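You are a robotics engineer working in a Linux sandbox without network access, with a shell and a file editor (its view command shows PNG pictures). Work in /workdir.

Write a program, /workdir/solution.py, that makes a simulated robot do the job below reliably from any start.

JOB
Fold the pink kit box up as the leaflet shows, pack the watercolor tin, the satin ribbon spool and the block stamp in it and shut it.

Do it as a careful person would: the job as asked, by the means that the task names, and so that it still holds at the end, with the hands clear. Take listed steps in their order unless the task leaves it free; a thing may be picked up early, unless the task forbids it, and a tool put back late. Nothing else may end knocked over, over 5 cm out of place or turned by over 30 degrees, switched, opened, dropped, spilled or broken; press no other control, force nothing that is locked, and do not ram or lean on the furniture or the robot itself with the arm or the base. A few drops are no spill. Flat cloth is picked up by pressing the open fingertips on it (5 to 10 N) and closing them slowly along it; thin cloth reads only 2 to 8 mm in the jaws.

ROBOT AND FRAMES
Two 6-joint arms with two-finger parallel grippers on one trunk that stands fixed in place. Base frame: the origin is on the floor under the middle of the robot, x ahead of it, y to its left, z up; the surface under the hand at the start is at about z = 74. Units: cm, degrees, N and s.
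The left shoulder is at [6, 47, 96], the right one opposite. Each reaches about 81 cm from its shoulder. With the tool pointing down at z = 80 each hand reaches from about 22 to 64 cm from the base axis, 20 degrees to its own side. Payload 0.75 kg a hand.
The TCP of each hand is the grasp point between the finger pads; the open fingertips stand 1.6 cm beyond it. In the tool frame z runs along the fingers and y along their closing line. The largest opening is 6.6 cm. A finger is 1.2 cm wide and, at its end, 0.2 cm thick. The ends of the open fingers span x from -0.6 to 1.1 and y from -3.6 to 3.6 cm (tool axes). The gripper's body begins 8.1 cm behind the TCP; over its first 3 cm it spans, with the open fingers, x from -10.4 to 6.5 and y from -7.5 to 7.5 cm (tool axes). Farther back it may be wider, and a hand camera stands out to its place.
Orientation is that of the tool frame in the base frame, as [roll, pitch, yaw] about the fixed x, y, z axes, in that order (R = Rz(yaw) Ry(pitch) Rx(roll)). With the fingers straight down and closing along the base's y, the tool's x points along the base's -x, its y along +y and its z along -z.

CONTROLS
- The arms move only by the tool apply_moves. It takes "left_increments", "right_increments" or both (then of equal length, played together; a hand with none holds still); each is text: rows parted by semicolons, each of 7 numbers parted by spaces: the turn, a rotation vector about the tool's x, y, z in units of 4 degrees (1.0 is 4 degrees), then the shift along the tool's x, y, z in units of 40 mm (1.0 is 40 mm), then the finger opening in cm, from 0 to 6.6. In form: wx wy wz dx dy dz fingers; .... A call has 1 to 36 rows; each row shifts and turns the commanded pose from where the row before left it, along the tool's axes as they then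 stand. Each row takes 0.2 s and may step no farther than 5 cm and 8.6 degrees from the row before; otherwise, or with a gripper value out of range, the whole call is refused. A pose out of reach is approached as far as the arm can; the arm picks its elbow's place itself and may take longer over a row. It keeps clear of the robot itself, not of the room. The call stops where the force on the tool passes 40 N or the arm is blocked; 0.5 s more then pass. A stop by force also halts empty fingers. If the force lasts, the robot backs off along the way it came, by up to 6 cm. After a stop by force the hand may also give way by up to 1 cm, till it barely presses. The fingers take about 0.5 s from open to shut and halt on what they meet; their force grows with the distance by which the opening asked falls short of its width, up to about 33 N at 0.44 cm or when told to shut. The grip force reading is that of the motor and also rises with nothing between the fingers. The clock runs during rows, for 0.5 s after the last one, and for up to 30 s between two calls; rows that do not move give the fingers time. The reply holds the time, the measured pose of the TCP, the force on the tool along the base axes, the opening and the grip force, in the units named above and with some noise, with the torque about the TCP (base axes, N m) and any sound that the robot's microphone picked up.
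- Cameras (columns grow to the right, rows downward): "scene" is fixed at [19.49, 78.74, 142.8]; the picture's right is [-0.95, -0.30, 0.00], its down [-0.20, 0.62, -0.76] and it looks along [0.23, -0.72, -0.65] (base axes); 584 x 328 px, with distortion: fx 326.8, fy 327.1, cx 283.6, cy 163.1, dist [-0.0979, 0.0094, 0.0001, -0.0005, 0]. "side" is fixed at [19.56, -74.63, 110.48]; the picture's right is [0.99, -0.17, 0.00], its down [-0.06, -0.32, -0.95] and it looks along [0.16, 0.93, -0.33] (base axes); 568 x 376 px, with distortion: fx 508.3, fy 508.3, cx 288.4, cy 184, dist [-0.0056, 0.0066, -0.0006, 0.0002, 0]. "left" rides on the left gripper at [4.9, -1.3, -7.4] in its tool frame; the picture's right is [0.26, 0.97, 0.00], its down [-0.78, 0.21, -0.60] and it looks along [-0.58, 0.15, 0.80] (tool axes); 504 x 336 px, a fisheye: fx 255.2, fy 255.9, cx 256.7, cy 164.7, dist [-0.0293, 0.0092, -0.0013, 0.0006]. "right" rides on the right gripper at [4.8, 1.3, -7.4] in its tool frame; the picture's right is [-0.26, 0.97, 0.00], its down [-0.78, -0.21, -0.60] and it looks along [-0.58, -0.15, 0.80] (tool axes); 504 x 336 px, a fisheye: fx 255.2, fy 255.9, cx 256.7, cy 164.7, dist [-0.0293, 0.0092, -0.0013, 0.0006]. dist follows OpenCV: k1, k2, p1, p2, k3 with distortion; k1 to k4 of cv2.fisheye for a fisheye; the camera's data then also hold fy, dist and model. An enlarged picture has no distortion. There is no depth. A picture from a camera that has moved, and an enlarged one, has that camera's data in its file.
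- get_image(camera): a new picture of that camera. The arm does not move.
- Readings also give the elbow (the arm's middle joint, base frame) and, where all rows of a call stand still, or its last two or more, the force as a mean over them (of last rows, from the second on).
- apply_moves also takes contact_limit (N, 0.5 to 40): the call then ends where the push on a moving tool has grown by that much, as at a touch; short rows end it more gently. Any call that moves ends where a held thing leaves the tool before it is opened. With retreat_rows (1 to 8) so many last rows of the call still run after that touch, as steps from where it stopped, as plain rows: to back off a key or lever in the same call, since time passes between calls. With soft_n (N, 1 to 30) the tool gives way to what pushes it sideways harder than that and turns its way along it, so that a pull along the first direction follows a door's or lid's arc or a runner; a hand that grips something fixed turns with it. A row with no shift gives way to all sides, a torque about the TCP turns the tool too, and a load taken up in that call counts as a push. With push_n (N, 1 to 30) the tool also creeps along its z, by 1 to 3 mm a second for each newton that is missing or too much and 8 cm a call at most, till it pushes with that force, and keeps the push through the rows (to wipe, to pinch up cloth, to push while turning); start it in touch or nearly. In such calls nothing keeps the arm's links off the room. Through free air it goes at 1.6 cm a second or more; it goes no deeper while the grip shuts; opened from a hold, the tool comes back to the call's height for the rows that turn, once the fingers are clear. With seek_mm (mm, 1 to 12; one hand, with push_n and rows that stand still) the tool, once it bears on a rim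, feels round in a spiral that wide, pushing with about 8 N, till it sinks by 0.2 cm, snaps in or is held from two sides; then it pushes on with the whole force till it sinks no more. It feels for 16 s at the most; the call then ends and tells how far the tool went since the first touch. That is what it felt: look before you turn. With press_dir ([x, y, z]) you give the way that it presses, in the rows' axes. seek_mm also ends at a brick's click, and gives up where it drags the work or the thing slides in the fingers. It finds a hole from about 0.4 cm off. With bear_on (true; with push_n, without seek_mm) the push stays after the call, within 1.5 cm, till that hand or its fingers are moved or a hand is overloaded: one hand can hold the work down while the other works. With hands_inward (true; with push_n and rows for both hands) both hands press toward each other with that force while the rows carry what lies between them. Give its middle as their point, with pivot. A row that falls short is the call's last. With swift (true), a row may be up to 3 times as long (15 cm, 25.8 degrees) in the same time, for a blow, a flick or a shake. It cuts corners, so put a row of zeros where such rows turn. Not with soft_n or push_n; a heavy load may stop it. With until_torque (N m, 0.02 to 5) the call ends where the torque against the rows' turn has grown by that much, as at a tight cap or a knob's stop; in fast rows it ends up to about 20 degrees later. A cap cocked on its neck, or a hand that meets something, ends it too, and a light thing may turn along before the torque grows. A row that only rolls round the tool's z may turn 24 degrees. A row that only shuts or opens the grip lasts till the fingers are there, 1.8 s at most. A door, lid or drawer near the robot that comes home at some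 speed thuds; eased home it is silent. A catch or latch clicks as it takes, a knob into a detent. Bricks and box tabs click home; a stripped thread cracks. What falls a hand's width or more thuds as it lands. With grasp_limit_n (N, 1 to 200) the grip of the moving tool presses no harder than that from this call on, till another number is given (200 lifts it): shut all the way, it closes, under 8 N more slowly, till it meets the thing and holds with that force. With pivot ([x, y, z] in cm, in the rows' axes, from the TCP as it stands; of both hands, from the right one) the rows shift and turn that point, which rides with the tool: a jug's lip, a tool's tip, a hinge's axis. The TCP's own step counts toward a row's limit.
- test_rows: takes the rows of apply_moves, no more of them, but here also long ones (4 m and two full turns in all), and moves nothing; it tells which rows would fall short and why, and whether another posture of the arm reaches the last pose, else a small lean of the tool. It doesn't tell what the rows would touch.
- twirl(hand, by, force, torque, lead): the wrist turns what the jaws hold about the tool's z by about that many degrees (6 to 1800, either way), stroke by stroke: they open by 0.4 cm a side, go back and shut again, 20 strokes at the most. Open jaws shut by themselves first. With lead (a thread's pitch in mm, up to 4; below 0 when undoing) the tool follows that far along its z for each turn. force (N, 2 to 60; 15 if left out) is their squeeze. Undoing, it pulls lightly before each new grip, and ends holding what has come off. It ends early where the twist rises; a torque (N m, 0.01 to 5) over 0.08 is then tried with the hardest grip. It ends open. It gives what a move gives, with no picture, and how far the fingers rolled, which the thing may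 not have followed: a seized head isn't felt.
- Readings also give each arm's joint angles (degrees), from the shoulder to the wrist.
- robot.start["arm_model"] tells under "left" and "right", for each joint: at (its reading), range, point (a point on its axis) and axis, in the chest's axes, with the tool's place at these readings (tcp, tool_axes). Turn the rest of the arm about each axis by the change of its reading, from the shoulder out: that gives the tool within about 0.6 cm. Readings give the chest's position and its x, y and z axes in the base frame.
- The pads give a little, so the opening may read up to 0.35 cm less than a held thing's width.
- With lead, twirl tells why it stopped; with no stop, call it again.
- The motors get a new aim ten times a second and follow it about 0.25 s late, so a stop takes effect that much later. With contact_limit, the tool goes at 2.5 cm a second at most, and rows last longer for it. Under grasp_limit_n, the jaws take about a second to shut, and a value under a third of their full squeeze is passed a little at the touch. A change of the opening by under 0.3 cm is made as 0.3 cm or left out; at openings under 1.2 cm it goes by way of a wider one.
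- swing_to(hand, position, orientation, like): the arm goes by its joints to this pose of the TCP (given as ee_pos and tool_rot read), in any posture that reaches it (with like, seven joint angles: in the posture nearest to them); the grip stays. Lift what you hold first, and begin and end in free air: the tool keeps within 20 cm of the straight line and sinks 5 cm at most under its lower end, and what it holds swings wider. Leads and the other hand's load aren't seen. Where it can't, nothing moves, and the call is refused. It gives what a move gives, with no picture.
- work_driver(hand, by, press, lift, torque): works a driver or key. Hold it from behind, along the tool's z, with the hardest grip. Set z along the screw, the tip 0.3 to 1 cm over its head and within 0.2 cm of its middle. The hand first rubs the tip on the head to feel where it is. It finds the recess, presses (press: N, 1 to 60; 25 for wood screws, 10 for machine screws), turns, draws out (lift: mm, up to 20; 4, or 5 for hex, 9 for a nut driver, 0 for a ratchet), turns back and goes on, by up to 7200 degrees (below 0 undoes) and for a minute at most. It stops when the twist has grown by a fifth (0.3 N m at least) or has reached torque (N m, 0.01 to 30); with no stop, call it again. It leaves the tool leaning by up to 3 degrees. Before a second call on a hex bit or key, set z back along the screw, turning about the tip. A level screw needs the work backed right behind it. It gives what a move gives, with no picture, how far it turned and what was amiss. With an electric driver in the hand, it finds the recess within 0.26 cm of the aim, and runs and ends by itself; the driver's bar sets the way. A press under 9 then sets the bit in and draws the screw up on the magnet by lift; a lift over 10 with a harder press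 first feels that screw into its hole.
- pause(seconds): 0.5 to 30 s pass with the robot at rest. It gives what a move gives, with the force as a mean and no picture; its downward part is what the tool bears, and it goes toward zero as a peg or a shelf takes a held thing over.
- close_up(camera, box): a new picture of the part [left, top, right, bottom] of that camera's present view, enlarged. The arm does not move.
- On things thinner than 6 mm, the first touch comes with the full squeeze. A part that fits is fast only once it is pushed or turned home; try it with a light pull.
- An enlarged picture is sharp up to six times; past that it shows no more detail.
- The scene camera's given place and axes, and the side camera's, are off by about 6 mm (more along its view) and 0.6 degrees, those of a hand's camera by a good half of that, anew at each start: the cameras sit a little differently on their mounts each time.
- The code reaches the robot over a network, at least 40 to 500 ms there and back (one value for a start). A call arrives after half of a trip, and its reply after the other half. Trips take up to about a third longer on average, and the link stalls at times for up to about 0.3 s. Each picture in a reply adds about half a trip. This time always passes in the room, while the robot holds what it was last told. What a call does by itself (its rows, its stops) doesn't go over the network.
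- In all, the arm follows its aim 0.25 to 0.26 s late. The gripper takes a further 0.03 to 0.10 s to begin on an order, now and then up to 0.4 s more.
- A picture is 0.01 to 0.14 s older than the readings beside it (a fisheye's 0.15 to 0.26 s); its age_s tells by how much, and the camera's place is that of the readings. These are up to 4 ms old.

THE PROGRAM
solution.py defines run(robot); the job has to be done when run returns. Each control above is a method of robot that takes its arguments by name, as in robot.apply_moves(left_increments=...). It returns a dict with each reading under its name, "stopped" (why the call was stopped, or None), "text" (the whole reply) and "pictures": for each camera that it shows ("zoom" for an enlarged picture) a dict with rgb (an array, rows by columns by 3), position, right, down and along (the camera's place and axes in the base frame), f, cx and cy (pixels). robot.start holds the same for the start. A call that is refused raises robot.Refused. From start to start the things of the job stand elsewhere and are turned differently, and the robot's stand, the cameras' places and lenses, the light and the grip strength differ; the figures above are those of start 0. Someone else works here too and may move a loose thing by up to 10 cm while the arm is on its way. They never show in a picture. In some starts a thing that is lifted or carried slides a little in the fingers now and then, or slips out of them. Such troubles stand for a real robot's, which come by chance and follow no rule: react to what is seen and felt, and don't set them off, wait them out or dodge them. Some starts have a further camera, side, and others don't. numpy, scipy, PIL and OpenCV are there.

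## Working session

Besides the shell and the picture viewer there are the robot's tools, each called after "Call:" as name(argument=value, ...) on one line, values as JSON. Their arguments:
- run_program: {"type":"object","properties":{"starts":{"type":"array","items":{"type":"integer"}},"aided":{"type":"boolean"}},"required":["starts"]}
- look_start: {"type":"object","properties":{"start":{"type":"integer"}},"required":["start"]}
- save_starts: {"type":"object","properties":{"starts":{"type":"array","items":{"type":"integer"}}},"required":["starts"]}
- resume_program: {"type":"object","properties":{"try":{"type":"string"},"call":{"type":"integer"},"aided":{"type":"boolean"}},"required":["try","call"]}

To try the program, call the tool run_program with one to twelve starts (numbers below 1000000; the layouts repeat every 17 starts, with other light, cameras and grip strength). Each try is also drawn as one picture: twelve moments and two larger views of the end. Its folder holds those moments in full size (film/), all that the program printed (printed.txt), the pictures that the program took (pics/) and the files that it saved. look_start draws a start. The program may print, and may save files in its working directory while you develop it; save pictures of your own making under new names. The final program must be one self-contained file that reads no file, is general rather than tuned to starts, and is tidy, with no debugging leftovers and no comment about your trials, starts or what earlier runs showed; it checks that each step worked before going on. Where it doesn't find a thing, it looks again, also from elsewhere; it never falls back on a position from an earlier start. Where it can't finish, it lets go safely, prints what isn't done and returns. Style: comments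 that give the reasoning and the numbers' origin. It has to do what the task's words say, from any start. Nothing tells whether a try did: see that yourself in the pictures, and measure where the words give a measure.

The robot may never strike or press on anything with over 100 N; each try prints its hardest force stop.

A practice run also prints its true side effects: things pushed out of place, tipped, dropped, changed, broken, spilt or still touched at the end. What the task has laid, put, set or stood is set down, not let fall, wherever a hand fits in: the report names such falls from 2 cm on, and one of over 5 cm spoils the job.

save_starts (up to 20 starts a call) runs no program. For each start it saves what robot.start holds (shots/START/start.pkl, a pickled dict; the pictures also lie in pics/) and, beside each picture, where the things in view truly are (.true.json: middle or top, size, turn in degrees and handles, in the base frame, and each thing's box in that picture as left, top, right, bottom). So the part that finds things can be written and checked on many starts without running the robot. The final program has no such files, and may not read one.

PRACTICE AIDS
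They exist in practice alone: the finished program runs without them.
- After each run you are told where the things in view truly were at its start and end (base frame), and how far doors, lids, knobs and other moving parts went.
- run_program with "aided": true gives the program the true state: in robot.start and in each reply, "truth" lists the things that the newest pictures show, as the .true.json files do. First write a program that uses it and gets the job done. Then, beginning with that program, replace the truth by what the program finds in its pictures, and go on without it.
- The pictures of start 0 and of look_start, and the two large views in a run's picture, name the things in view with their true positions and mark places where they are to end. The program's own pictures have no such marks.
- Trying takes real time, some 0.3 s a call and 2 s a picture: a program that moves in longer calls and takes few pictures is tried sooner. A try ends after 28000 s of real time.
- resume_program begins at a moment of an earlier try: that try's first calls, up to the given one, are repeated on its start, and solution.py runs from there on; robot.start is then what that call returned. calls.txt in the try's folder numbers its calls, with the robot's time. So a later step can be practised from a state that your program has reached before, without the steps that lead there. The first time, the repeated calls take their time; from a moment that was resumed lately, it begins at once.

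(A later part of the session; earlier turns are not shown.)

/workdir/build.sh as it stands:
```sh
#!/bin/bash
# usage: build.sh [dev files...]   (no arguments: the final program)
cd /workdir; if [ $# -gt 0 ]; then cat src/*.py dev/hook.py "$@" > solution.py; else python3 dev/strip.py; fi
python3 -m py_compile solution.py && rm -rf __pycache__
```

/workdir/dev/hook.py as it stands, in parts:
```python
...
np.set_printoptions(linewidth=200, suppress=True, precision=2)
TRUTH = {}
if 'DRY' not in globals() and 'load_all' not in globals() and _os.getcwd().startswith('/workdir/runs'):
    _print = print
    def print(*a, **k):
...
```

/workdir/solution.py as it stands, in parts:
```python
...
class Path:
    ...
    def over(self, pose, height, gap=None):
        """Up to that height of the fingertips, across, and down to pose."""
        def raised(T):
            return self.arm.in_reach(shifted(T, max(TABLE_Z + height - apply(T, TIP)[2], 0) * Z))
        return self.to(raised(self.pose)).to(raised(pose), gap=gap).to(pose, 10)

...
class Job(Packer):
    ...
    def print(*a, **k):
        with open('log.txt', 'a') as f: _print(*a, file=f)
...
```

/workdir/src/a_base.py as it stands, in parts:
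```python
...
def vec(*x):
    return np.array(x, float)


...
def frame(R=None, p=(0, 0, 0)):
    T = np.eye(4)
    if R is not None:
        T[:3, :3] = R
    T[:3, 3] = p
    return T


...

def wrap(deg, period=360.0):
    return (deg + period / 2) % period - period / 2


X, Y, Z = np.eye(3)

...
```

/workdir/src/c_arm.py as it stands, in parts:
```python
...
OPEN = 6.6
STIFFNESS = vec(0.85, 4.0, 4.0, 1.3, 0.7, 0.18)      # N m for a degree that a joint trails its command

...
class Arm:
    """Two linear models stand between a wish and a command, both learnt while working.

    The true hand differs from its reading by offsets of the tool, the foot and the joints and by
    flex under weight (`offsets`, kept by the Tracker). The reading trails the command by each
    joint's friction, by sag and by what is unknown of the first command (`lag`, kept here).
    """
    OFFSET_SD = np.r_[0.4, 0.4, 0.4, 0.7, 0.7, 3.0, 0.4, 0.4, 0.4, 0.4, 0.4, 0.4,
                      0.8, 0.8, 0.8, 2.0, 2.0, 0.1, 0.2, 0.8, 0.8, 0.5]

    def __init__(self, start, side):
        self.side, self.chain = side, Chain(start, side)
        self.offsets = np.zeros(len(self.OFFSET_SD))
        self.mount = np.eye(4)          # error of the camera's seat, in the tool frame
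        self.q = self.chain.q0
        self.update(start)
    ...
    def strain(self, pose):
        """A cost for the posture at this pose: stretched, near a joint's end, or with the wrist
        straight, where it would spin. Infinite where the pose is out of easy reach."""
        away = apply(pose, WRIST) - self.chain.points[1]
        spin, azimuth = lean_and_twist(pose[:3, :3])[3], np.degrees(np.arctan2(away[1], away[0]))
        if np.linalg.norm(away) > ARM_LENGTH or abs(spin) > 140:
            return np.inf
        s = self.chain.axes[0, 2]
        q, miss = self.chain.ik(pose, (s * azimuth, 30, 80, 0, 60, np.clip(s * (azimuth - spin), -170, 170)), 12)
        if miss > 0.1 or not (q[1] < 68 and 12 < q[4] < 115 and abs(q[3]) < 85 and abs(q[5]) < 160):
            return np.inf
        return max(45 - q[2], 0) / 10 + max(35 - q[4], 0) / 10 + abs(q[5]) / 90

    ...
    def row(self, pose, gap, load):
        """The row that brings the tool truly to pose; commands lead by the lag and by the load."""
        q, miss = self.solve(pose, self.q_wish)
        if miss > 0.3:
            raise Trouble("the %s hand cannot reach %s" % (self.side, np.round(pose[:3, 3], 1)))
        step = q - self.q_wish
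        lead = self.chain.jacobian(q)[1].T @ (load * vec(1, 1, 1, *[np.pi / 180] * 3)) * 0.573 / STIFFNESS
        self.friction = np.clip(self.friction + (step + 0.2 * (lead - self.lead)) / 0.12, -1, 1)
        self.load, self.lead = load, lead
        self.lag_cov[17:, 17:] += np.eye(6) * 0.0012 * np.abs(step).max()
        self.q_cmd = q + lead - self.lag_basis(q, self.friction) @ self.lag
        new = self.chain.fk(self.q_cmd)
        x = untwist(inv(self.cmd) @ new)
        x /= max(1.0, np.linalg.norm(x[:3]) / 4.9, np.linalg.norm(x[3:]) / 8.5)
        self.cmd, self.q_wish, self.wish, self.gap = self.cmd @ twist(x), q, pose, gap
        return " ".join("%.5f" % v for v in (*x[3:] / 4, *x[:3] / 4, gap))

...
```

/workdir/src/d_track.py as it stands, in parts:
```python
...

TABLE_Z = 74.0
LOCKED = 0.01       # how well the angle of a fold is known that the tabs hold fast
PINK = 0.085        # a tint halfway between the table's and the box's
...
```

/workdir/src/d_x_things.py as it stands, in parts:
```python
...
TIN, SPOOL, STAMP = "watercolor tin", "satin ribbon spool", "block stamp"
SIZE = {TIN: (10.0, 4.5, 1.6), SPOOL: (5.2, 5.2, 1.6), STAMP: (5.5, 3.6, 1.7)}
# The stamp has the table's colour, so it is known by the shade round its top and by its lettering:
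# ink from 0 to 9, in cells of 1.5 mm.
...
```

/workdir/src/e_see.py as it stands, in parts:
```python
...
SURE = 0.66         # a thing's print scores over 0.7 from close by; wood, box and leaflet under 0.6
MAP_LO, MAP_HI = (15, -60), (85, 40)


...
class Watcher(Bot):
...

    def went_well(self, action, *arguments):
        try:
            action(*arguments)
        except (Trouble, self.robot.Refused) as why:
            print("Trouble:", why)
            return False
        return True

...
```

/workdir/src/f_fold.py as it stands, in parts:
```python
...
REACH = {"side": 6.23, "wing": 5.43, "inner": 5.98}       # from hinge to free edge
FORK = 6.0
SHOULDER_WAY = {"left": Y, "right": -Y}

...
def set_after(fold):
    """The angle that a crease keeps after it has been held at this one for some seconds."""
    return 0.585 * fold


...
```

```bash
cd /workdir && python3 - <<'E'
p='src/a_base.py'; s=open(p).read()
s='''"""Folds the pink kit box up, packs the tin, the spool and the stamp into it, and shuts it.

The arms are soft and their readings are off by millimetres, while the board is 3 mm thick. So a
model of the blank is fitted to every picture, and one filter learns from that both where the box
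is, with each of its folds, and how the hands and cameras truly sit. All moves are planned in the
box's frame. A crease springs back by two fifths, so each panel is folded well past where it is to
stay. After each move the fold is measured, and the move is made again if it has not stayed.

Classes, each built on the one before: Bot (moves and pictures), Watcher (finding and measuring),
Folder (one method for each kind of fold), Packer (the three things) and Job (order and checks).
Units are cm, degrees and N.
"""
'''+s
open(p,'w').write(s)
p='src/e_see.py'; s=open(p).read()
s=s.replace('''    def went_well(self, action, *arguments):
        try:
            action(*arguments)
        except (Trouble, self.robot.Refused) as why:
''','''    def went_well(self, action, *arguments):
        try:
            action(*arguments)
        except Exception as why:        # whatever has gone wrong, the hands must still be got clear
''')
s=s.replace("MAP_LO, MAP_HI = (15, -60), (85, 40)\n","MAP_LO, MAP_HI = (15, -60), (85, 40)        # the part of the base's plane that the right hand reaches\n")
open(p,'w').write(s)
p='src/c_arm.py'; s=open(p).read()
s=s.replace('''STIFFNESS = vec(0.85, 4.0, 4.0, 1.3, 0.7, 0.18)      # N m for a degree that a joint trails its command''','''STIFFNESS = vec(0.85, 4.0, 4.0, 1.3, 0.7, 0.18)      # N m for each degree that a joint trails: from force and lag in a press''')
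s=s.replace('''    OFFSET_SD = np.r_''','''    # Some millimetres and 2 to 6 degrees in all, as the robot's description has it.
    OFFSET_SD = np.r_''')
s=s.replace('''        if miss > 0.1 or not (q[1] < 68''','''        # The shoulder ends at 70 degrees and the wrist's pitch at 126; the rest keeps the arm from flipping over.
        if miss > 0.1 or not (q[1] < 68''')
s=s.replace('''        x /= max(1.0, np.linalg.norm(x[:3]) / 4.9, np.linalg.norm(x[3:]) / 8.5)
''','''        x /= max(1.0, np.linalg.norm(x[:3]) / 4.9, np.linalg.norm(x[3:]) / 8.5)        # a row's limits
''')
open(p,'w').write(s)
p='src/f_fold.py'; s=open(p).read()
s=s.replace('''FORK = 6.0
''','''FORK = 6.0      # the opening at which one fingertip is on the lid and the other behind the back wall
''')
s=s.replace('''    """The angle that a crease keeps after it has been held at this one for some seconds."""''','''    """The angle that a crease keeps after it has been held at this one for some seconds. The share is
    that of this board; a right angle thus takes a fold of 154 degrees."""''')
open(p,'w').write(s)
p='src/d_track.py'; s=open(p).read()
s=s.replace("TABLE_Z = 74.0\n","TABLE_Z = 74.0      # from the robot's description\n")
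open(p,'w').write(s)
p='src/d_x_things.py'; s=open(p).read()
s=s.replace("STAMP: (5.5, 3.6, 1.7)}\n","STAMP: (5.5, 3.6, 1.7)}      # length, width, height\n")
open(p,'w').write(s)
E
cat > dev/lint.py <<'E'
import ast,re,collections
s=open('/workdir/solution.py').read(); t=ast.parse(s)
use=collections.Counter()
for n in ast.walk(t):
    if isinstance(n,ast.Name) and isinstance(n.ctx,ast.Load): use[n.id]+=1
    if isinstance(n,ast.Attribute): use[n.attr]+=1
for n in ast.walk(t):
    if isinstance(n,(ast.FunctionDef,ast.ClassDef)) and not use[n.name] and not n.name.startswith('__'): print('unused',n.name)
    if isinstance(n,(ast.Import,ast.ImportFrom)):
        for a in n.names:
            if not use[(a.asname or a.name)]: print('unused import',a.name)
    if isinstance(n,ast.FunctionDef):
        loads={x.id for x in ast.walk(n) if isinstance(x,ast.Name) and isinstance(x.ctx,ast.Load)}
        for v in {x.id for x in ast.walk(n) if isinstance(x,ast.Name) and isinstance(x.ctx,ast.Store)}|{a.arg for a in n.args.args}:
            if v not in loads and v not in('_','self'): print('unused var',n.name,v)
for n in t.body:
    if isinstance(n,ast.Assign):
        for x in ast.walk(n.targets[0]):
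            if isinstance(x,ast.Name) and not use[x.id]: print('unused const',x.id)
print(len(s.split('\n')),'lines, longest',max(map(len,s.split('\n'))), sum(len(l)>125 for l in s.split('\n')))
E
for L in 13 2 16; do START=$L ./go.sh dev/z1.py 2>&1 | tail -1; done; ./build.sh; python3 dev/lint.py
```

```text
dry ok: 223 moves, 840 s
dry ok: 208 moves, 793 s
dry ok: 172 moves, 708 s
unused wrap
unused run
2153 lines, longest 133 11
```

```bash
cd /workdir && python3 - <<'E'
p='src/a_base.py'; s=open(p).read()
w='''def wrap(deg, period=360.0):
    return (deg + period / 2) % period - period / 2


'''
assert w in s; open(p,'w').write(s.replace(w,''))
p='dev/hook.py'; s=open(p).read(); open(p,'w').write(s.replace("TRUTH = {}\n","TRUTH = {}\ndef wrap(deg, period=360.0): return (deg + period / 2) % period - period / 2\n",1))
E
./build.sh; python3 dev/lint.py; cp solution.py keep/final_b.py; cp -r src keep/src_098
```

```text
unused run
2149 lines, longest 133 11
```

Call:
run_program(starts=[238,239,240,241,244,247,249,250,251,252,253,254])

```text
start 238: the program ran to its end; ended at 997 s after 424 calls; force stops 0; side effects: none; picture: runs/098_start238/film.png
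truly, at the start (base frame, cm): pink kit box middle [34.3, 12.3, 74.1], turned 0.0 degrees; watercolor tin middle [30.4, -16.0, 74.8], turned 59.0 degrees; pink kit box inside top [34.3, 12.5, 74.3], turned 0.0 degrees; satin ribbon spool middle [50.9, -9.7, 74.8], turned -133.0 degrees; block stamp middle [52.4, -24.3, 74.8], turned -85.0 degrees; pink kit box left side middle [22.5, 12.3, 74.1], turned to -0.0 degrees (shut 90.0, open 0.0); pink kit box back wall middle [34.3, 23.1, 74.1], turned to -0.0 degrees (shut 90.0, open 0.0); pink kit box front wall middle [34.3, 1.5, 74.1], turned to -0.0 degrees (shut 90.0, open 0.0); pink kit box right side middle [46.1, 12.3, 74.1], turned to -0.0 degrees (shut 90.0, open 0.0); pink kit box wall top middle [34.3, -2.0, 74.1], turned to -0.0 degrees (shut 90.0, open 0.0); pink kit box left back ear middle [22.5, 22.6, 74.1], turned to 0.0 degrees (shut 90.0, open 0.0); pink kit box left front ear middle [22.5, 2.0, 74.1], turned to -0.0 degrees (shut 90.0, open 0.0); pink kit box right back ear middle [46.1, 22.6, 74.1], turned to 0.0 degrees (shut 90.0, open 0.0); pink kit box right front ear middle [46.1, 2.0, 74.1], turned to -0.0 degrees (shut 90.0, open 0.0); pink kit box inner wall middle [34.3, -5.5, 74.1], turned to -0.0 degrees (shut 90.0, open 0.0); pink kit box lid middle [34.3, 33.4, 74.1], turned to -0.0 degrees (shut 90.0, open 0.0)
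truly, at the end (base frame, cm): pink kit box middle [39.7, -3.9, 74.1], turned 1.0 degrees; watercolor tin middle [36.8, -3.6, 75.1], turned 92.0 degrees; pink kit box inside top [39.7, -3.7, 74.3], turned 1.0 degrees; satin ribbon spool middle [42.6, -0.6, 75.1], turned -62.0 degrees; block stamp middle [42.9, -6.5, 75.1], turned -89.0 degrees; pink kit box wall top middle [39.9, -11.2, 80.5], turned to 87.8 degrees (shut 90.0, open 0.0); pink kit box left front ear middle [34.2, -11.3, 77.3], turned to 89.6 degrees (shut 90.0, open 0.0); pink kit box front wall middle [39.9, -11.5, 77.3], turned to 89.6 degrees (shut 90.0, open 0.0); pink kit box lid flap middle [39.8, -10.4, 77.8], turned to 88.1 degrees (shut 90.0, open 0.0); pink kit box inner wall middle [39.8, -10.8, 77.4], turned to 91.6 degrees (shut 90.0, open 0.0); pink kit box right front ear middle [45.5, -11.1, 77.3], turned to 89.6 degrees (shut 90.0, open 0.0); pink kit box lid middle [39.7, -3.2, 80.5], turned to 91.7 degrees (shut 90.0, open 0.0); pink kit box left lid wing middle [31.7, -3.7, 78.1], turned to 94.9 degrees (shut 90.0, open 0.0); pink kit box left side middle [31.1, -4.1, 77.3], turned to 90.8 degrees (shut 90.0, open 0.0); pink kit box right lid wing middle [47.6, -3.3, 78.1], turned to 96.9 degrees (shut 90.0, open 0.0); pink kit box right side middle [48.3, -3.7, 77.3], turned to 90.8 degrees (shut 90.0, open 0.0)
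truly, parts that move: pink kit box left side turns from 90 (shut) to 0 (open) degrees: -0 at the start, -0 to 160 on the way, 90.8 at the end; pink kit box back wall turns from 90 (shut) to 0 (open) degrees: -0 at the start, -1.9 to 90.4 on the way, 88 at the end; pink kit box front wall turns from 90 (shut) to 0 (open) degrees: -0 at the start, -0.1 to 90.4 on the way, 89.6 at the end; pink kit box right side turns from 90 (shut) to 0 (open) degrees: -0 at the start, -0 to 160.6 on the way, 90.8 at the end; pink kit box wall top turns from 90 (shut) to 0 (open) degrees: -0 at the start, -0 to 97.2 on the way, 87.8 at the end; pink kit box left back ear turns from 90 (shut) to 0 (open) degrees: 0 at the start, -72.9 to 152.4 on the way, 89.5 at the end; pink kit box left front ear turns from 90 (shut) to 0 (open) degrees: -0 at the start, -74.6 to 154 on the way, 89.6 at the end; pink kit box right back ear turns from 90 (shut) to 0 (open) degrees: 0 at the start, -74.7 to 150.6 on the way, 89.5 at the end
The box is packed and shut.

start 239: the program ran to its end; ended at 974 s after 490 calls; force stops 0; side effects: none; picture: runs/098_start239/film.png
truly, at the start (base frame, cm): pink kit box middle [37.3, 11.4, 74.1], turned -25.0 degrees; watercolor tin middle [34.4, -20.7, 74.8], turned 73.0 degrees; pink kit box inside top [37.4, 11.6, 74.3], turned -25.0 degrees; satin ribbon spool middle [57.6, -26.6, 74.8], turned 1.0 degrees; block stamp middle [44.9, -19.6, 74.8], turned 173.0 degrees; pink kit box left side middle [26.6, 16.4, 74.1], turned to -0.0 degrees (shut 90.0, open 0.0); pink kit box front wall middle [32.8, 1.6, 74.1], turned to -0.0 degrees (shut 90.0, open 0.0); pink kit box left front ear middle [22.3, 7.0, 74.1], turned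 to -0.0 degrees (shut 90.0, open 0.0); pink kit box back wall middle [41.8, 21.3, 74.1], turned to -0.0 degrees (shut 90.0, open 0.0); pink kit box left back ear middle [30.9, 25.7, 74.1], turned to 0.0 degrees (shut 90.0, open 0.0); pink kit box wall top middle [31.3, -1.6, 74.1], turned to -0.0 degrees (shut 90.0, open 0.0); pink kit box inner wall middle [29.9, -4.7, 74.1], turned to -0.0 degrees (shut 90.0, open 0.0); pink kit box right side middle [48.0, 6.5, 74.1], turned to -0.0 degrees (shut 90.0, open 0.0); pink kit box right front ear middle [43.7, -2.8, 74.1], turned to -0.0 degrees (shut 90.0, open 0.0); pink kit box right back ear middle [52.3, 15.8, 74.1], turned to 0.0 degrees (shut 90.0, open 0.0); pink kit box lid middle [46.1, 30.6, 74.1], turned to -0.0 degrees (shut 90.0, open 0.0)
truly, at the end (base frame, cm): pink kit box middle [38.8, -3.2, 74.1], turned 1.0 degrees; watercolor tin middle [36.1, -3.3, 75.1], turned 92.0 degrees; pink kit box inside top [38.8, -3.1, 74.3], turned 1.0 degrees; satin ribbon spool middle [41.5, 0.0, 75.1], turned 72.0 degrees; block stamp middle [41.9, -5.6, 75.1], turned -89.0 degrees; pink kit box wall top middle [38.9, -10.6, 80.4], turned to 90.9 degrees (shut 90.0, open 0.0); pink kit box left front ear middle [33.3, -10.6, 77.2], turned to 89.6 degrees (shut 90.0, open 0.0); pink kit box front wall middle [38.9, -10.9, 77.3], turned to 89.6 degrees (shut 90.0, open 0.0); pink kit box lid flap middle [38.9, -9.8, 77.7], turned to 87.7 degrees (shut 90.0, open 0.0); pink kit box inner wall middle [38.9, -10.2, 77.3], turned to 88.4 degrees (shut 90.0, open 0.0); pink kit box right front ear middle [44.5, -10.5, 77.2], turned to 89.6 degrees (shut 90.0, open 0.0); pink kit box lid middle [38.8, -2.5, 80.4], turned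 to 92.2 degrees (shut 90.0, open 0.0); pink kit box left lid wing middle [30.9, -2.9, 78.0], turned to 95.9 degrees (shut 90.0, open 0.0); pink kit box left side middle [30.2, -3.3, 77.3], turned to 91.1 degrees (shut 90.0, open 0.0); pink kit box right lid wing middle [46.7, -2.8, 78.1], turned to 98.8 degrees (shut 90.0, open 0.0); pink kit box right side middle [47.4, -3.1, 77.3], turned to 91.2 degrees (shut 90.0, open 0.0)
truly, parts that move: pink kit box left side turns from 90 (shut) to 0 (open) degrees: -0 at the start, -0 to 160.2 on the way, 91.1 at the end; pink kit box front wall turns from 90 (shut) to 0 (open) degrees: -0 at the start, -0.1 to 90.5 on the way, 89.6 at the end; pink kit box left front ear turns from 90 (shut) to 0 (open) degrees: -0 at the start, -75 to 152.4 on the way, 89.6 at the end; pink kit box back wall turns from 90 (shut) to 0 (open) degrees: -0 at the start, -1.9 to 90.4 on the way, 88 at the end; pink kit box left back ear turns from 90 (shut) to 0 (open) degrees: 0 at the start, -74.3 to 151.6 on the way, 89.5 at the end; pink kit box wall top turns from 90 (shut) to 0 (open) degrees: -0 at the start, -0 to 97 on the way, 90.9 at the end; pink kit box inner wall turns from 90 (shut) to 0 (open) degrees: -0 at the start, -0 to 109.3 on the way, 88.4 at the end; pink kit box right side turns from 90 (shut) to 0 (open) degrees: -0 at the start, -0 to 160.5 on the way, 91.2 at the end
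Trouble: the fold sideR does not stay
The box is packed and shut.

start 240: the program ran to its end; ended at 253 s after 123 calls; force stops 0; side effects: none; picture: runs/098_start240/film.png
truly, at the start (base frame, cm): pink kit box middle [40.9, 20.8, 74.1], turned 12.0 degrees; watercolor tin middle [52.5, -16.2, 74.8], turned -168.0 degrees; pink kit box inside top [40.9, 21.0, 74.3], turned 12.0 degrees; satin ribbon spool middle [45.8, -6.5, 74.8], turned 116.0 degrees; block stamp middle [63.5, 11.0, 74.8], turned -95.0 degrees; pink kit box back wall middle [38.8, 31.4, 74.1], turned to -0.0 degrees (shut 90.0, open 0.0); pink kit box right back ear middle [50.4, 33.2, 74.1], turned to 0.0 degrees (shut 90.0, open 0.0); pink kit box lid middle [36.7, 41.5, 74.1], turned to -0.0 degrees (shut 90.0, open 0.0); pink kit box inner wall middle [44.5, 3.4, 74.1], turned to -0.0 degrees (shut 90.0, open 0.0); pink kit box left back ear middle [27.3, 28.5, 74.1], turned to 0.0 degrees (shut 90.0, open 0.0); pink kit box right side middle [52.5, 23.2, 74.1], turned to -0.0 degrees (shut 90.0, open 0.0); pink kit box left front ear middle [31.4, 8.4, 74.1], turned to -0.0 degrees (shut 90.0, open 0.0); pink kit box wall top middle [43.8, 6.8, 74.1], turned to -0.0 degrees (shut 90.0, open 0.0); pink kit box left side middle [29.3, 18.4, 74.1], turned to -0.0 degrees (shut 90.0, open 0.0); pink kit box right lid wing middle [47.0, 44.0, 74.1], turned to 0.0 degrees (shut 90.0, open 0.0); pink kit box left lid wing middle [26.3, 39.7, 74.1], turned to 0.0 degrees (shut 90.0, open 0.0)
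truly, at the end (base frame, cm): pink kit box middle [40.9, 20.8, 74.1], turned 12.0 degrees; watercolor tin middle [46.8, -24.2, 74.8], turned -149.0 degrees; pink kit box inside top [40.9, 21.0, 74.3], turned 12.0 degrees; satin ribbon spool middle [49.8, -34.1, 74.8], turned 116.0 degrees; block stamp middle [71.6, 12.0, 74.8], turned -88.0 degrees; pink kit box left back ear middle [27.3, 28.5, 74.1], turned to 0.0 degrees (shut 90.0, open 0.0); pink kit box back wall middle [38.8, 31.4, 74.1], turned to -0.0 degrees (shut 90.0, open 0.0); pink kit box left side middle [29.3, 18.4, 74.1], turned to -0.0 degrees (shut 90.0, open 0.0); pink kit box left lid wing middle [26.3, 39.7, 74.1], turned to 0.0 degrees (shut 90.0, open 0.0); pink kit box lid middle [36.7, 41.5, 74.1], turned to -0.0 degrees (shut 90.0, open 0.0); pink kit box right back ear middle [50.4, 33.2, 74.1], turned to 0.0 degrees (shut 90.0, open 0.0); pink kit box right side middle [52.5, 23.2, 74.1], turned to -0.0 degrees (shut 90.0, open 0.0); pink kit box right lid wing middle [47.0, 44.0, 74.1], turned to 0.0 degrees (shut 90.0, open 0.0); pink kit box left front ear middle [31.4, 8.4, 74.1], turned to -0.0 degrees (shut 90.0, open 0.0); pink kit box front wall middle [43.1, 10.2, 74.1], turned to -0.0 degrees (shut 90.0, open 0.0); pink kit box lid flap middle [34.7, 51.1, 74.1], turned to -0.0 degrees (shut 90.0, open 0.0)
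truly, parts that move: pink kit box back wall turns from 90 (shut) to 0 (open) degrees: -0 at the start, -0 to -0 on the way, -0 at the end; pink kit box right back ear turns from 90 (shut) to 0 (open) degrees: 0 at the start, 0 to 0 on the way, 0 at the end; pink kit box lid turns from 90 (shut) to 0 (open) degrees: -0 at the start, -0 to -0 on the way, -0 at the end; pink kit box inner wall turns from 90 (shut) to 0 (open) degrees: -0 at the start, -0 to -0 on the way, -0 at the end; pink kit box left back ear turns from 90 (shut) to 0 (open) degrees: 0 at the start, 0 to 0 on the way, 0 at the end; pink kit box right side turns from 90 (shut) to 0 (open) degrees: -0 at the start, -0 to -0 on the way, -0 at the end; pink kit box left front ear turns from 90 (shut) to 0 (open) degrees: -0 at the start, -0 to -0 on the way, -0 at the end; pink kit box wall top turns from 90 (shut) to 0 (open) degrees: -0 at the start, -0 to -0 on the way, -0 at the end
Trouble: the block stamp is out of reach
Trouble: the block stamp is out of reach
Trouble: the block stamp is out of reach
Trouble: the block stamp is out of reach
Not done: lay the blank out; break the creases; fold the sides up; fold the front ears in; roll the front wall in; fold the back ears in; bend the wings and the flap; crease the wings; raise the back wall; pack the things; shut the lid

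start 241: the program ran to its end; ended at 1007 s after 495 calls; force stops 0; side effects: none; picture: runs/098_start241/film.png
truly, at the start (base frame, cm): pink kit box middle [39.8, 20.8, 74.1], turned -6.0 degrees; watercolor tin middle [38.8, -8.4, 74.8], turned 122.0 degrees; pink kit box inside top [39.8, 20.9, 74.3], turned -6.0 degrees; satin ribbon spool middle [57.6, -9.4, 74.8], turned -13.0 degrees; block stamp middle [33.0, -29.0, 74.8], turned 132.0 degrees; pink kit box front wall middle [38.7, 10.0, 74.1], turned to -0.0 degrees (shut 90.0, open 0.0); pink kit box wall top middle [38.3, 6.5, 74.1], turned to -0.0 degrees (shut 90.0, open 0.0); pink kit box left side middle [28.1, 22.0, 74.1], turned to -0.0 degrees (shut 90.0, open 0.0); pink kit box left front ear middle [27.0, 11.8, 74.1], turned to -0.0 degrees (shut 90.0, open 0.0); pink kit box inner wall middle [37.9, 3.1, 74.1], turned to -0.0 degrees (shut 90.0, open 0.0); pink kit box right side middle [51.6, 19.5, 74.1], turned to -0.0 degrees (shut 90.0, open 0.0); pink kit box right front ear middle [50.5, 9.3, 74.1], turned to -0.0 degrees (shut 90.0, open 0.0); pink kit box back wall middle [41.0, 31.5, 74.1], turned to -0.0 degrees (shut 90.0, open 0.0); pink kit box left back ear middle [29.2, 32.2, 74.1], turned to 0.0 degrees (shut 90.0, open 0.0); pink kit box right back ear middle [52.6, 29.7, 74.1], turned to 0.0 degrees (shut 90.0, open 0.0); pink kit box lid middle [42.0, 41.8, 74.1], turned to 0.0 degrees (shut 90.0, open 0.0)
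truly, at the end (base frame, cm): pink kit box middle [39.1, -4.0, 74.1], turned 0.0 degrees; watercolor tin middle [36.4, -3.7, 75.1], turned 90.0 degrees; satin ribbon spool middle [42.0, -0.5, 75.1], turned 54.0 degrees; block stamp middle [42.0, -6.8, 75.1], turned -91.0 degrees; pink kit box wall top middle [39.1, -11.3, 80.5], turned to 83.6 degrees (shut 90.0, open 0.0); pink kit box front wall middle [39.1, -11.6, 77.3], turned to 89.6 degrees (shut 90.0, open 0.0); pink kit box inner wall middle [39.1, -10.9, 77.4], turned to 95.7 degrees (shut 90.0, open 0.0); pink kit box lid flap middle [39.1, -10.5, 77.6], turned to 87.4 degrees (shut 90.0, open 0.0); pink kit box lid middle [39.1, -3.2, 80.4], turned to 92.5 degrees (shut 90.0, open 0.0); pink kit box left lid wing middle [31.0, -3.6, 78.0], turned to 93.1 degrees (shut 90.0, open 0.0); pink kit box left side middle [30.4, -4.0, 77.3], turned to 90.3 degrees (shut 90.0, open 0.0); pink kit box right lid wing middle [47.1, -3.6, 78.0], turned to 94.7 degrees (shut 90.0, open 0.0); pink kit box right side middle [47.7, -3.9, 77.3], turned to 90.9 degrees (shut 90.0, open 0.0); pink kit box back wall middle [39.0, 3.8, 77.3], turned to 88.0 degrees (shut 90.0, open 0.0); pink kit box right back ear middle [44.7, 3.4, 77.3], turned to 89.5 degrees (shut 90.0, open 0.0); box leaflet middle [72.2, 17.9, 87.3], turned -96.0 degrees
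truly, parts that move: pink kit box front wall turns from 90 (shut) to 0 (open) degrees: -0 at the start, -0 to 90.6 on the way, 89.6 at the end; pink kit box wall top turns from 90 (shut) to 0 (open) degrees: -0 at the start, -0.1 to 97 on the way, 83.6 at the end; pink kit box left side turns from 90 (shut) to 0 (open) degrees: -0 at the start, -0 to 160 on the way, 90.3 at the end; pink kit box left front ear turns from 90 (shut) to 0 (open) degrees: -0 at the start, -74.5 to 152.9 on the way, 89.6 at the end; pink kit box inner wall turns from 90 (shut) to 0 (open) degrees: -0 at the start, -0 to 110.2 on the way, 95.7 at the end; pink kit box right side turns from 90 (shut) to 0 (open) degrees: -0 at the start, -0 to 160.5 on the way, 90.9 at the end; pink kit box right front ear turns from 90 (shut) to 0 (open) degrees: -0 at the start, -76 to 152.7 on the way, 89.6 at the end; pink kit box back wall turns from 90 (shut) to 0 (open) degrees: -0 at the start, -1.9 to 90.4 on the way, 88 at the end
Trouble: the box cannot be made out
The box is packed and shut.

start 244: the program ran to its end; ended at 930 s after 450 calls; force stops 0; side effects: none; picture: runs/098_start244/film.png
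truly, at the start (base frame, cm): pink kit box middle [44.5, 13.3, 74.1], turned 38.0 degrees; watercolor tin middle [35.5, -18.0, 74.8], turned 17.0 degrees; pink kit box inside top [44.4, 13.4, 74.3], turned 38.0 degrees; satin ribbon spool middle [49.9, -14.1, 74.8], turned -163.0 degrees; block stamp middle [47.7, -23.1, 74.8], turned 162.0 degrees; pink kit box left side middle [35.2, 6.0, 74.1], turned to -0.0 degrees (shut 90.0, open 0.0); pink kit box left back ear middle [28.9, 14.1, 74.1], turned to 0.0 degrees (shut 90.0, open 0.0); pink kit box left front ear middle [41.5, -2.1, 74.1], turned to -0.0 degrees (shut 90.0, open 0.0); pink kit box left lid wing middle [22.9, 23.7, 74.1], turned to 0.0 degrees (shut 90.0, open 0.0); pink kit box back wall middle [37.8, 21.8, 74.1], turned to -0.0 degrees (shut 90.0, open 0.0); pink kit box inner wall middle [55.4, -0.7, 74.1], turned to -0.0 degrees (shut 90.0, open 0.0); pink kit box front wall middle [51.1, 4.8, 74.1], turned to -0.0 degrees (shut 90.0, open 0.0); pink kit box wall top middle [53.3, 2.0, 74.1], turned to -0.0 degrees (shut 90.0, open 0.0); pink kit box lid middle [31.5, 29.9, 74.1], turned to -0.0 degrees (shut 90.0, open 0.0); pink kit box right side middle [53.8, 20.6, 74.1], turned to -0.0 degrees (shut 90.0, open 0.0); pink kit box right back ear middle [47.5, 28.6, 74.1], turned to 0.0 degrees (shut 90.0, open 0.0)
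truly, at the end (base frame, cm): pink kit box middle [38.8, -4.0, 74.1], turned 1.0 degrees; watercolor tin middle [36.1, -3.7, 75.1], turned 91.0 degrees; pink kit box inside top [38.8, -3.8, 74.3], turned 1.0 degrees; satin ribbon spool middle [41.6, -0.4, 75.1], turned -93.0 degrees; block stamp middle [41.9, -7.0, 75.1], turned -90.0 degrees; pink kit box wall top middle [38.9, -11.3, 80.5], turned to 90.3 degrees (shut 90.0, open 0.0); pink kit box left front ear middle [33.2, -11.4, 77.2], turned to 89.6 degrees (shut 90.0, open 0.0); pink kit box front wall middle [38.9, -11.6, 77.3], turned to 89.6 degrees (shut 90.0, open 0.0); pink kit box inner wall middle [38.8, -10.9, 77.3], turned to 89.1 degrees (shut 90.0, open 0.0); pink kit box lid flap middle [38.8, -10.5, 77.6], turned to 87.2 degrees (shut 90.0, open 0.0); pink kit box right front ear middle [44.5, -11.2, 77.3], turned to 89.6 degrees (shut 90.0, open 0.0); pink kit box lid middle [38.7, -3.2, 80.4], turned to 92.7 degrees (shut 90.0, open 0.0); pink kit box left lid wing middle [30.8, -3.7, 78.0], turned to 95.0 degrees (shut 90.0, open 0.0); pink kit box left side middle [30.2, -4.1, 77.3], turned to 91.0 degrees (shut 90.0, open 0.0); pink kit box right lid wing middle [46.6, -3.5, 78.0], turned to 98.0 degrees (shut 90.0, open 0.0); pink kit box right side middle [47.4, -3.8, 77.3], turned to 90.5 degrees (shut 90.0, open 0.0)
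truly, parts that move: pink kit box left side turns from 90 (shut) to 0 (open) degrees: -0 at the start, -0 to 160 on the way, 91 at the end; pink kit box left back ear turns from 90 (shut) to 0 (open) degrees: 0 at the start, -73.8 to 151.2 on the way, 89.5 at the end; pink kit box left front ear turns from 90 (shut) to 0 (open) degrees: -0 at the start, -74.4 to 154.1 on the way, 89.6 at the end; pink kit box left lid wing turns from 90 (shut) to 0 (open) degrees: 0 at the start, 0 to 161.1 on the way, 95 at the end; pink kit box back wall turns from 90 (shut) to 0 (open) degrees: -0 at the start, -1.9 to 90.4 on the way, 88.1 at the end; pink kit box inner wall turns from 90 (shut) to 0 (open) degrees: -0 at the start, -0 to 109.7 on the way, 89.1 at the end; pink kit box front wall turns from 90 (shut) to 0 (open) degrees: -0 at the start, -0.1 to 90.6 on the way, 89.6 at the end; pink kit box wall top turns from 90 (shut) to 0 (open) degrees: -0 at the start, -0 to 96.9 on the way, 90.3 at the end
The box is packed and shut.

start 247: the program ran to its end; ended at 936 s after 474 calls; force stops 0; side effects: none; picture: runs/098_start247/film.png
truly, at the start (base frame, cm): pink kit box middle [38.5, 2.1, 74.1], turned -38.0 degrees; watercolor tin middle [35.9, -26.5, 74.8], turned -33.0 degrees; pink kit box inside top [38.6, 2.2, 74.3], turned -38.0 degrees; satin ribbon spool middle [51.9, -19.0, 74.8], turned -34.0 degrees; block stamp middle [49.0, -33.2, 74.8], turned 159.0 degrees; pink kit box left side middle [29.2, 9.5, 74.1], turned to -0.0 degrees (shut 90.0, open 0.0); pink kit box front wall middle [31.8, -6.4, 74.1], turned to -0.0 degrees (shut 90.0, open 0.0); pink kit box left front ear middle [22.9, 1.4, 74.1], turned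 to -0.0 degrees (shut 90.0, open 0.0); pink kit box back wall middle [45.2, 10.6, 74.1], turned to -0.0 degrees (shut 90.0, open 0.0); pink kit box wall top middle [29.6, -9.1, 74.1], turned to -0.0 degrees (shut 90.0, open 0.0); pink kit box left back ear middle [35.6, 17.5, 74.1], turned to 0.0 degrees (shut 90.0, open 0.0); pink kit box right side middle [47.7, -5.2, 74.1], turned to -0.0 degrees (shut 90.0, open 0.0); pink kit box inner wall middle [27.4, -11.8, 74.1], turned to -0.0 degrees (shut 90.0, open 0.0); pink kit box right front ear middle [41.3, -13.3, 74.1], turned to -0.0 degrees (shut 90.0, open 0.0); pink kit box right back ear middle [54.1, 2.8, 74.1], turned to 0.0 degrees (shut 90.0, open 0.0); pink kit box lid middle [51.6, 18.6, 74.1], turned to -0.0 degrees (shut 90.0, open 0.0)
truly, at the end (base frame, cm): pink kit box middle [39.2, -3.4, 74.1], turned 1.0 degrees; watercolor tin middle [36.6, -3.4, 75.1], turned 91.0 degrees; pink kit box inside top [39.2, -3.2, 74.3], turned 1.0 degrees; satin ribbon spool middle [41.9, 0.0, 75.1], turned 36.0 degrees; block stamp middle [42.4, -6.3, 75.1], turned -88.0 degrees; pink kit box wall top middle [39.4, -10.7, 80.5], turned to 87.3 degrees (shut 90.0, open 0.0); pink kit box left front ear middle [33.7, -10.8, 77.3], turned to 89.6 degrees (shut 90.0, open 0.0); pink kit box front wall middle [39.4, -11.0, 77.3], turned to 89.6 degrees (shut 90.0, open 0.0); pink kit box inner wall middle [39.4, -10.3, 77.4], turned to 92.0 degrees (shut 90.0, open 0.0); pink kit box lid flap middle [39.4, -9.9, 77.6], turned to 87.4 degrees (shut 90.0, open 0.0); pink kit box right front ear middle [45.1, -10.6, 77.3], turned to 89.6 degrees (shut 90.0, open 0.0); pink kit box lid middle [39.2, -2.7, 80.4],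 turned to 92.5 degrees (shut 90.0, open 0.0); pink kit box left lid wing middle [31.2, -3.1, 78.0], turned to 94.4 degrees (shut 90.0, open 0.0); pink kit box left side middle [30.6, -3.5, 77.3], turned to 90.1 degrees (shut 90.0, open 0.0); pink kit box right lid wing middle [47.1, -2.8, 78.0], turned to 98.1 degrees (shut 90.0, open 0.0); pink kit box right side middle [47.9, -3.2, 77.3], turned to 90.0 degrees (shut 90.0, open 0.0)
truly, parts that move: pink kit box left side turns from 90 (shut) to 0 (open) degrees: -0 at the start, -0 to 159.1 on the way, 90.1 at the end; pink kit box front wall turns from 90 (shut) to 0 (open) degrees: -0 at the start, -0.1 to 90.4 on the way, 89.6 at the end; pink kit box left front ear turns from 90 (shut) to 0 (open) degrees: -0 at the start, -71.6 to 152.1 on the way, 89.6 at the end; pink kit box back wall turns from 90 (shut) to 0 (open) degrees: -0 at the start, -1.9 to 90.4 on the way, 88 at the end; pink kit box wall top turns from 90 (shut) to 0 (open) degrees: -0 at the start, -0.1 to 97.1 on the way, 87.3 at the end; pink kit box left back ear turns from 90 (shut) to 0 (open) degrees: 0 at the start, -71.6 to 150 on the way, 89.5 at the end; pink kit box right side turns from 90 (shut) to 0 (open) degrees: -0 at the start, -0 to 160.6 on the way, 90 at the end; pink kit box inner wall turns from 90 (shut) to 0 (open) degrees: -0 at the start, -0 to 109.4 on the way, 92 at the end
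The box is packed and shut.

start 249: the program ran to its end; ended at 886 s after 431 calls; force stops 0; side effects: none; picture: runs/098_start249/film.png
truly, at the start (base frame, cm): pink kit box middle [42.3, 11.1, 74.1], turned -6.0 degrees; watercolor tin middle [38.5, -15.5, 74.8], turned 76.0 degrees; pink kit box inside top [42.3, 11.3, 74.3], turned -6.0 degrees; satin ribbon spool middle [64.0, -24.2, 74.8], turned -63.0 degrees; block stamp middle [53.9, -21.3, 74.8], turned 105.0 degrees; pink kit box left side middle [30.5, 12.3, 74.1], turned to -0.0 degrees (shut 90.0, open 0.0); pink kit box left front ear middle [29.5, 2.1, 74.1], turned to -0.0 degrees (shut 90.0, open 0.0); pink kit box left back ear middle [31.6, 22.5, 74.1], turned to 0.0 degrees (shut 90.0, open 0.0); pink kit box front wall middle [41.2, 0.3, 74.1], turned to -0.0 degrees (shut 90.0, open 0.0); pink kit box inner wall middle [40.5, -6.6, 74.1], turned to -0.0 degrees (shut 90.0, open 0.0); pink kit box back wall middle [43.4, 21.9, 74.1], turned to -0.0 degrees (shut 90.0, open 0.0); pink kit box wall top middle [40.8, -3.1, 74.1], turned to -0.0 degrees (shut 90.0, open 0.0); pink kit box right side middle [54.0, 9.9, 74.1], turned to -0.0 degrees (shut 90.0, open 0.0); pink kit box right front ear middle [53.0, -0.3, 74.1], turned to -0.0 degrees (shut 90.0, open 0.0); pink kit box left lid wing middle [33.9, 33.5, 74.1], turned to 0.0 degrees (shut 90.0, open 0.0); pink kit box right back ear middle [55.1, 20.1, 74.1], turned to 0.0 degrees (shut 90.0, open 0.0)
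truly, at the end (base frame, cm): pink kit box middle [39.5, -3.7, 74.1], turned 1.0 degrees; watercolor tin middle [36.7, -3.4, 75.1], turned 92.0 degrees; pink kit box inside top [39.5, -3.5, 74.3], turned 1.0 degrees; satin ribbon spool middle [42.3, 0.1, 75.1], turned 3.0 degrees; block stamp middle [42.4, -6.4, 75.1], turned 91.0 degrees; pink kit box wall top middle [39.6, -11.0, 80.5], turned to 89.8 degrees (shut 90.0, open 0.0); pink kit box left front ear middle [34.0, -11.1, 77.3], turned to 89.6 degrees (shut 90.0, open 0.0); pink kit box front wall middle [39.6, -11.3, 77.3], turned to 89.6 degrees (shut 90.0, open 0.0); pink kit box inner wall middle [39.6, -10.6, 77.3], turned to 89.6 degrees (shut 90.0, open 0.0); pink kit box lid flap middle [39.6, -10.2, 77.7], turned to 87.5 degrees (shut 90.0, open 0.0); pink kit box right front ear middle [45.3, -10.9, 77.3], turned to 89.6 degrees (shut 90.0, open 0.0); pink kit box lid middle [39.5, -3.0, 80.4], turned to 92.4 degrees (shut 90.0, open 0.0); pink kit box left lid wing middle [31.6, -3.4, 78.0], turned to 99.2 degrees (shut 90.0, open 0.0); pink kit box left side middle [30.9, -3.8, 77.3], turned to 90.7 degrees (shut 90.0, open 0.0); pink kit box right lid wing middle [47.4, -3.1, 78.0], turned to 96.6 degrees (shut 90.0, open 0.0); pink kit box right side middle [48.1, -3.5, 77.3], turned to 90.9 degrees (shut 90.0, open 0.0)
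truly, parts that move: pink kit box left side turns from 90 (shut) to 0 (open) degrees: -0 at the start, -0 to 159.1 on the way, 90.7 at the end; pink kit box left front ear turns from 90 (shut) to 0 (open) degrees: -0 at the start, -71.6 to 152.6 on the way, 89.6 at the end; pink kit box left back ear turns from 90 (shut) to 0 (open) degrees: 0 at the start, -71.6 to 153.1 on the way, 89.5 at the end; pink kit box front wall turns from 90 (shut) to 0 (open) degrees: -0 at the start, -0.1 to 90.4 on the way, 89.6 at the end; pink kit box inner wall turns from 90 (shut) to 0 (open) degrees: -0 at the start, -0 to 109.4 on the way, 89.6 at the end; pink kit box back wall turns from 90 (shut) to 0 (open) degrees: -0 at the start, -1.9 to 90.4 on the way, 88 at the end; pink kit box wall top turns from 90 (shut) to 0 (open) degrees: -0 at the start, -0 to 97.2 on the way, 89.8 at the end; pink kit box right side turns from 90 (shut) to 0 (open) degrees: -0 at the start, -0 to 160.5 on the way, 90.9 at the end
The box is packed and shut.

start 250: the program ran to its end; ended at 1024 s after 507 calls; force stops 0; side effects: none; picture: runs/098_start250/film.png
truly, at the start (base frame, cm): pink kit box middle [39.3, 3.6, 74.1], turned 22.0 degrees; watercolor tin middle [32.8, -27.0, 74.8], turned -84.0 degrees; pink kit box inside top [39.2, 3.8, 74.3], turned 22.0 degrees; satin ribbon spool middle [48.8, -31.2, 74.8], turned -88.0 degrees; block stamp middle [56.1, -22.3, 74.8], turned -140.0 degrees; pink kit box left back ear middle [24.4, 8.6, 74.1], turned to 0.0 degrees (shut 90.0, open 0.0); pink kit box left side middle [28.3, -0.9, 74.1], turned to -0.0 degrees (shut 90.0, open 0.0); pink kit box back wall middle [35.1, 13.6, 74.1], turned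 to -0.0 degrees (shut 90.0, open 0.0); pink kit box left front ear middle [32.3, -10.4, 74.1], turned to -0.0 degrees (shut 90.0, open 0.0); pink kit box inner wall middle [46.0, -12.8, 74.1], turned to -0.0 degrees (shut 90.0, open 0.0); pink kit box left lid wing middle [21.3, 19.4, 74.1], turned to 0.0 degrees (shut 90.0, open 0.0); pink kit box lid middle [31.2, 23.1, 74.1], turned to -0.0 degrees (shut 90.0, open 0.0); pink kit box wall top middle [44.7, -9.6, 74.1], turned to -0.0 degrees (shut 90.0, open 0.0); pink kit box front wall middle [43.4, -6.4, 74.1], turned to -0.0 degrees (shut 90.0, open 0.0); pink kit box right back ear middle [46.3, 17.6, 74.1], turned to 0.0 degrees (shut 90.0, open 0.0); pink kit box right side middle [50.2, 8.1, 74.1], turned to -0.0 degrees (shut 90.0, open 0.0)
truly, at the end (base frame, cm): pink kit box middle [39.6, -3.9, 74.1], turned 1.0 degrees; watercolor tin middle [37.1, -4.0, 75.1], turned -88.0 degrees; pink kit box inside top [39.6, -3.8, 74.3], turned 1.0 degrees; satin ribbon spool middle [42.5, -0.6, 75.1], turned -17.0 degrees; block stamp middle [43.0, -6.6, 75.1], turned -89.0 degrees; pink kit box wall top middle [39.7, -11.3, 80.5], turned to 85.9 degrees (shut 90.0, open 0.0); pink kit box left front ear middle [34.1, -11.4, 77.3], turned to 89.6 degrees (shut 90.0, open 0.0); pink kit box front wall middle [39.7, -11.6, 77.3], turned to 89.6 degrees (shut 90.0, open 0.0); pink kit box inner wall middle [39.7, -10.9, 77.4], turned to 93.4 degrees (shut 90.0, open 0.0); pink kit box lid flap middle [39.7, -10.5, 77.6], turned to 87.2 degrees (shut 90.0, open 0.0); pink kit box right front ear middle [45.4, -11.2, 77.3], turned to 89.6 degrees (shut 90.0, open 0.0); pink kit box lid middle [39.6, -3.2, 80.4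], turned to 92.7 degrees (shut 90.0, open 0.0); pink kit box left lid wing middle [31.5, -3.7, 78.0], turned to 93.3 degrees (shut 90.0, open 0.0); pink kit box left side middle [31.0, -4.1, 77.3], turned to 90.6 degrees (shut 90.0, open 0.0); pink kit box right lid wing middle [47.8, -3.4, 78.0], turned to 90.1 degrees (shut 90.0, open 0.0); pink kit box right side middle [48.2, -3.8, 77.3], turned to 90.6 degrees (shut 90.0, open 0.0)
truly, parts that move: pink kit box left back ear turns from 90 (shut) to 0 (open) degrees: 0 at the start, -73.4 to 153 on the way, 89.5 at the end; pink kit box left side turns from 90 (shut) to 0 (open) degrees: -0 at the start, -0 to 160 on the way, 90.6 at the end; pink kit box back wall turns from 90 (shut) to 0 (open) degrees: -0 at the start, -1.9 to 90.4 on the way, 88 at the end; pink kit box left front ear turns from 90 (shut) to 0 (open) degrees: -0 at the start, -74.6 to 155.4 on the way, 89.6 at the end; pink kit box inner wall turns from 90 (shut) to 0 (open) degrees: -0 at the start, -0 to 110.2 on the way, 93.4 at the end; pink kit box left lid wing turns from 90 (shut) to 0 (open) degrees: 0 at the start, 0 to 159.1 on the way, 93.3 at the end; pink kit box lid turns from 90 (shut) to 0 (open) degrees: -0 at the start, -2.2 to 92.7 on the way, 92.7 at the end; pink kit box wall top turns from 90 (shut) to 0 (open) degrees: -0 at the start, -0.1 to 97 on the way, 85.9 at the end
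Trouble: the fold sideR does not stay
The box is packed and shut.

start 251: the program ran to its end; ended at 1123 s after 488 calls; force stops 0; side effects: none; picture: runs/098_start251/film.png
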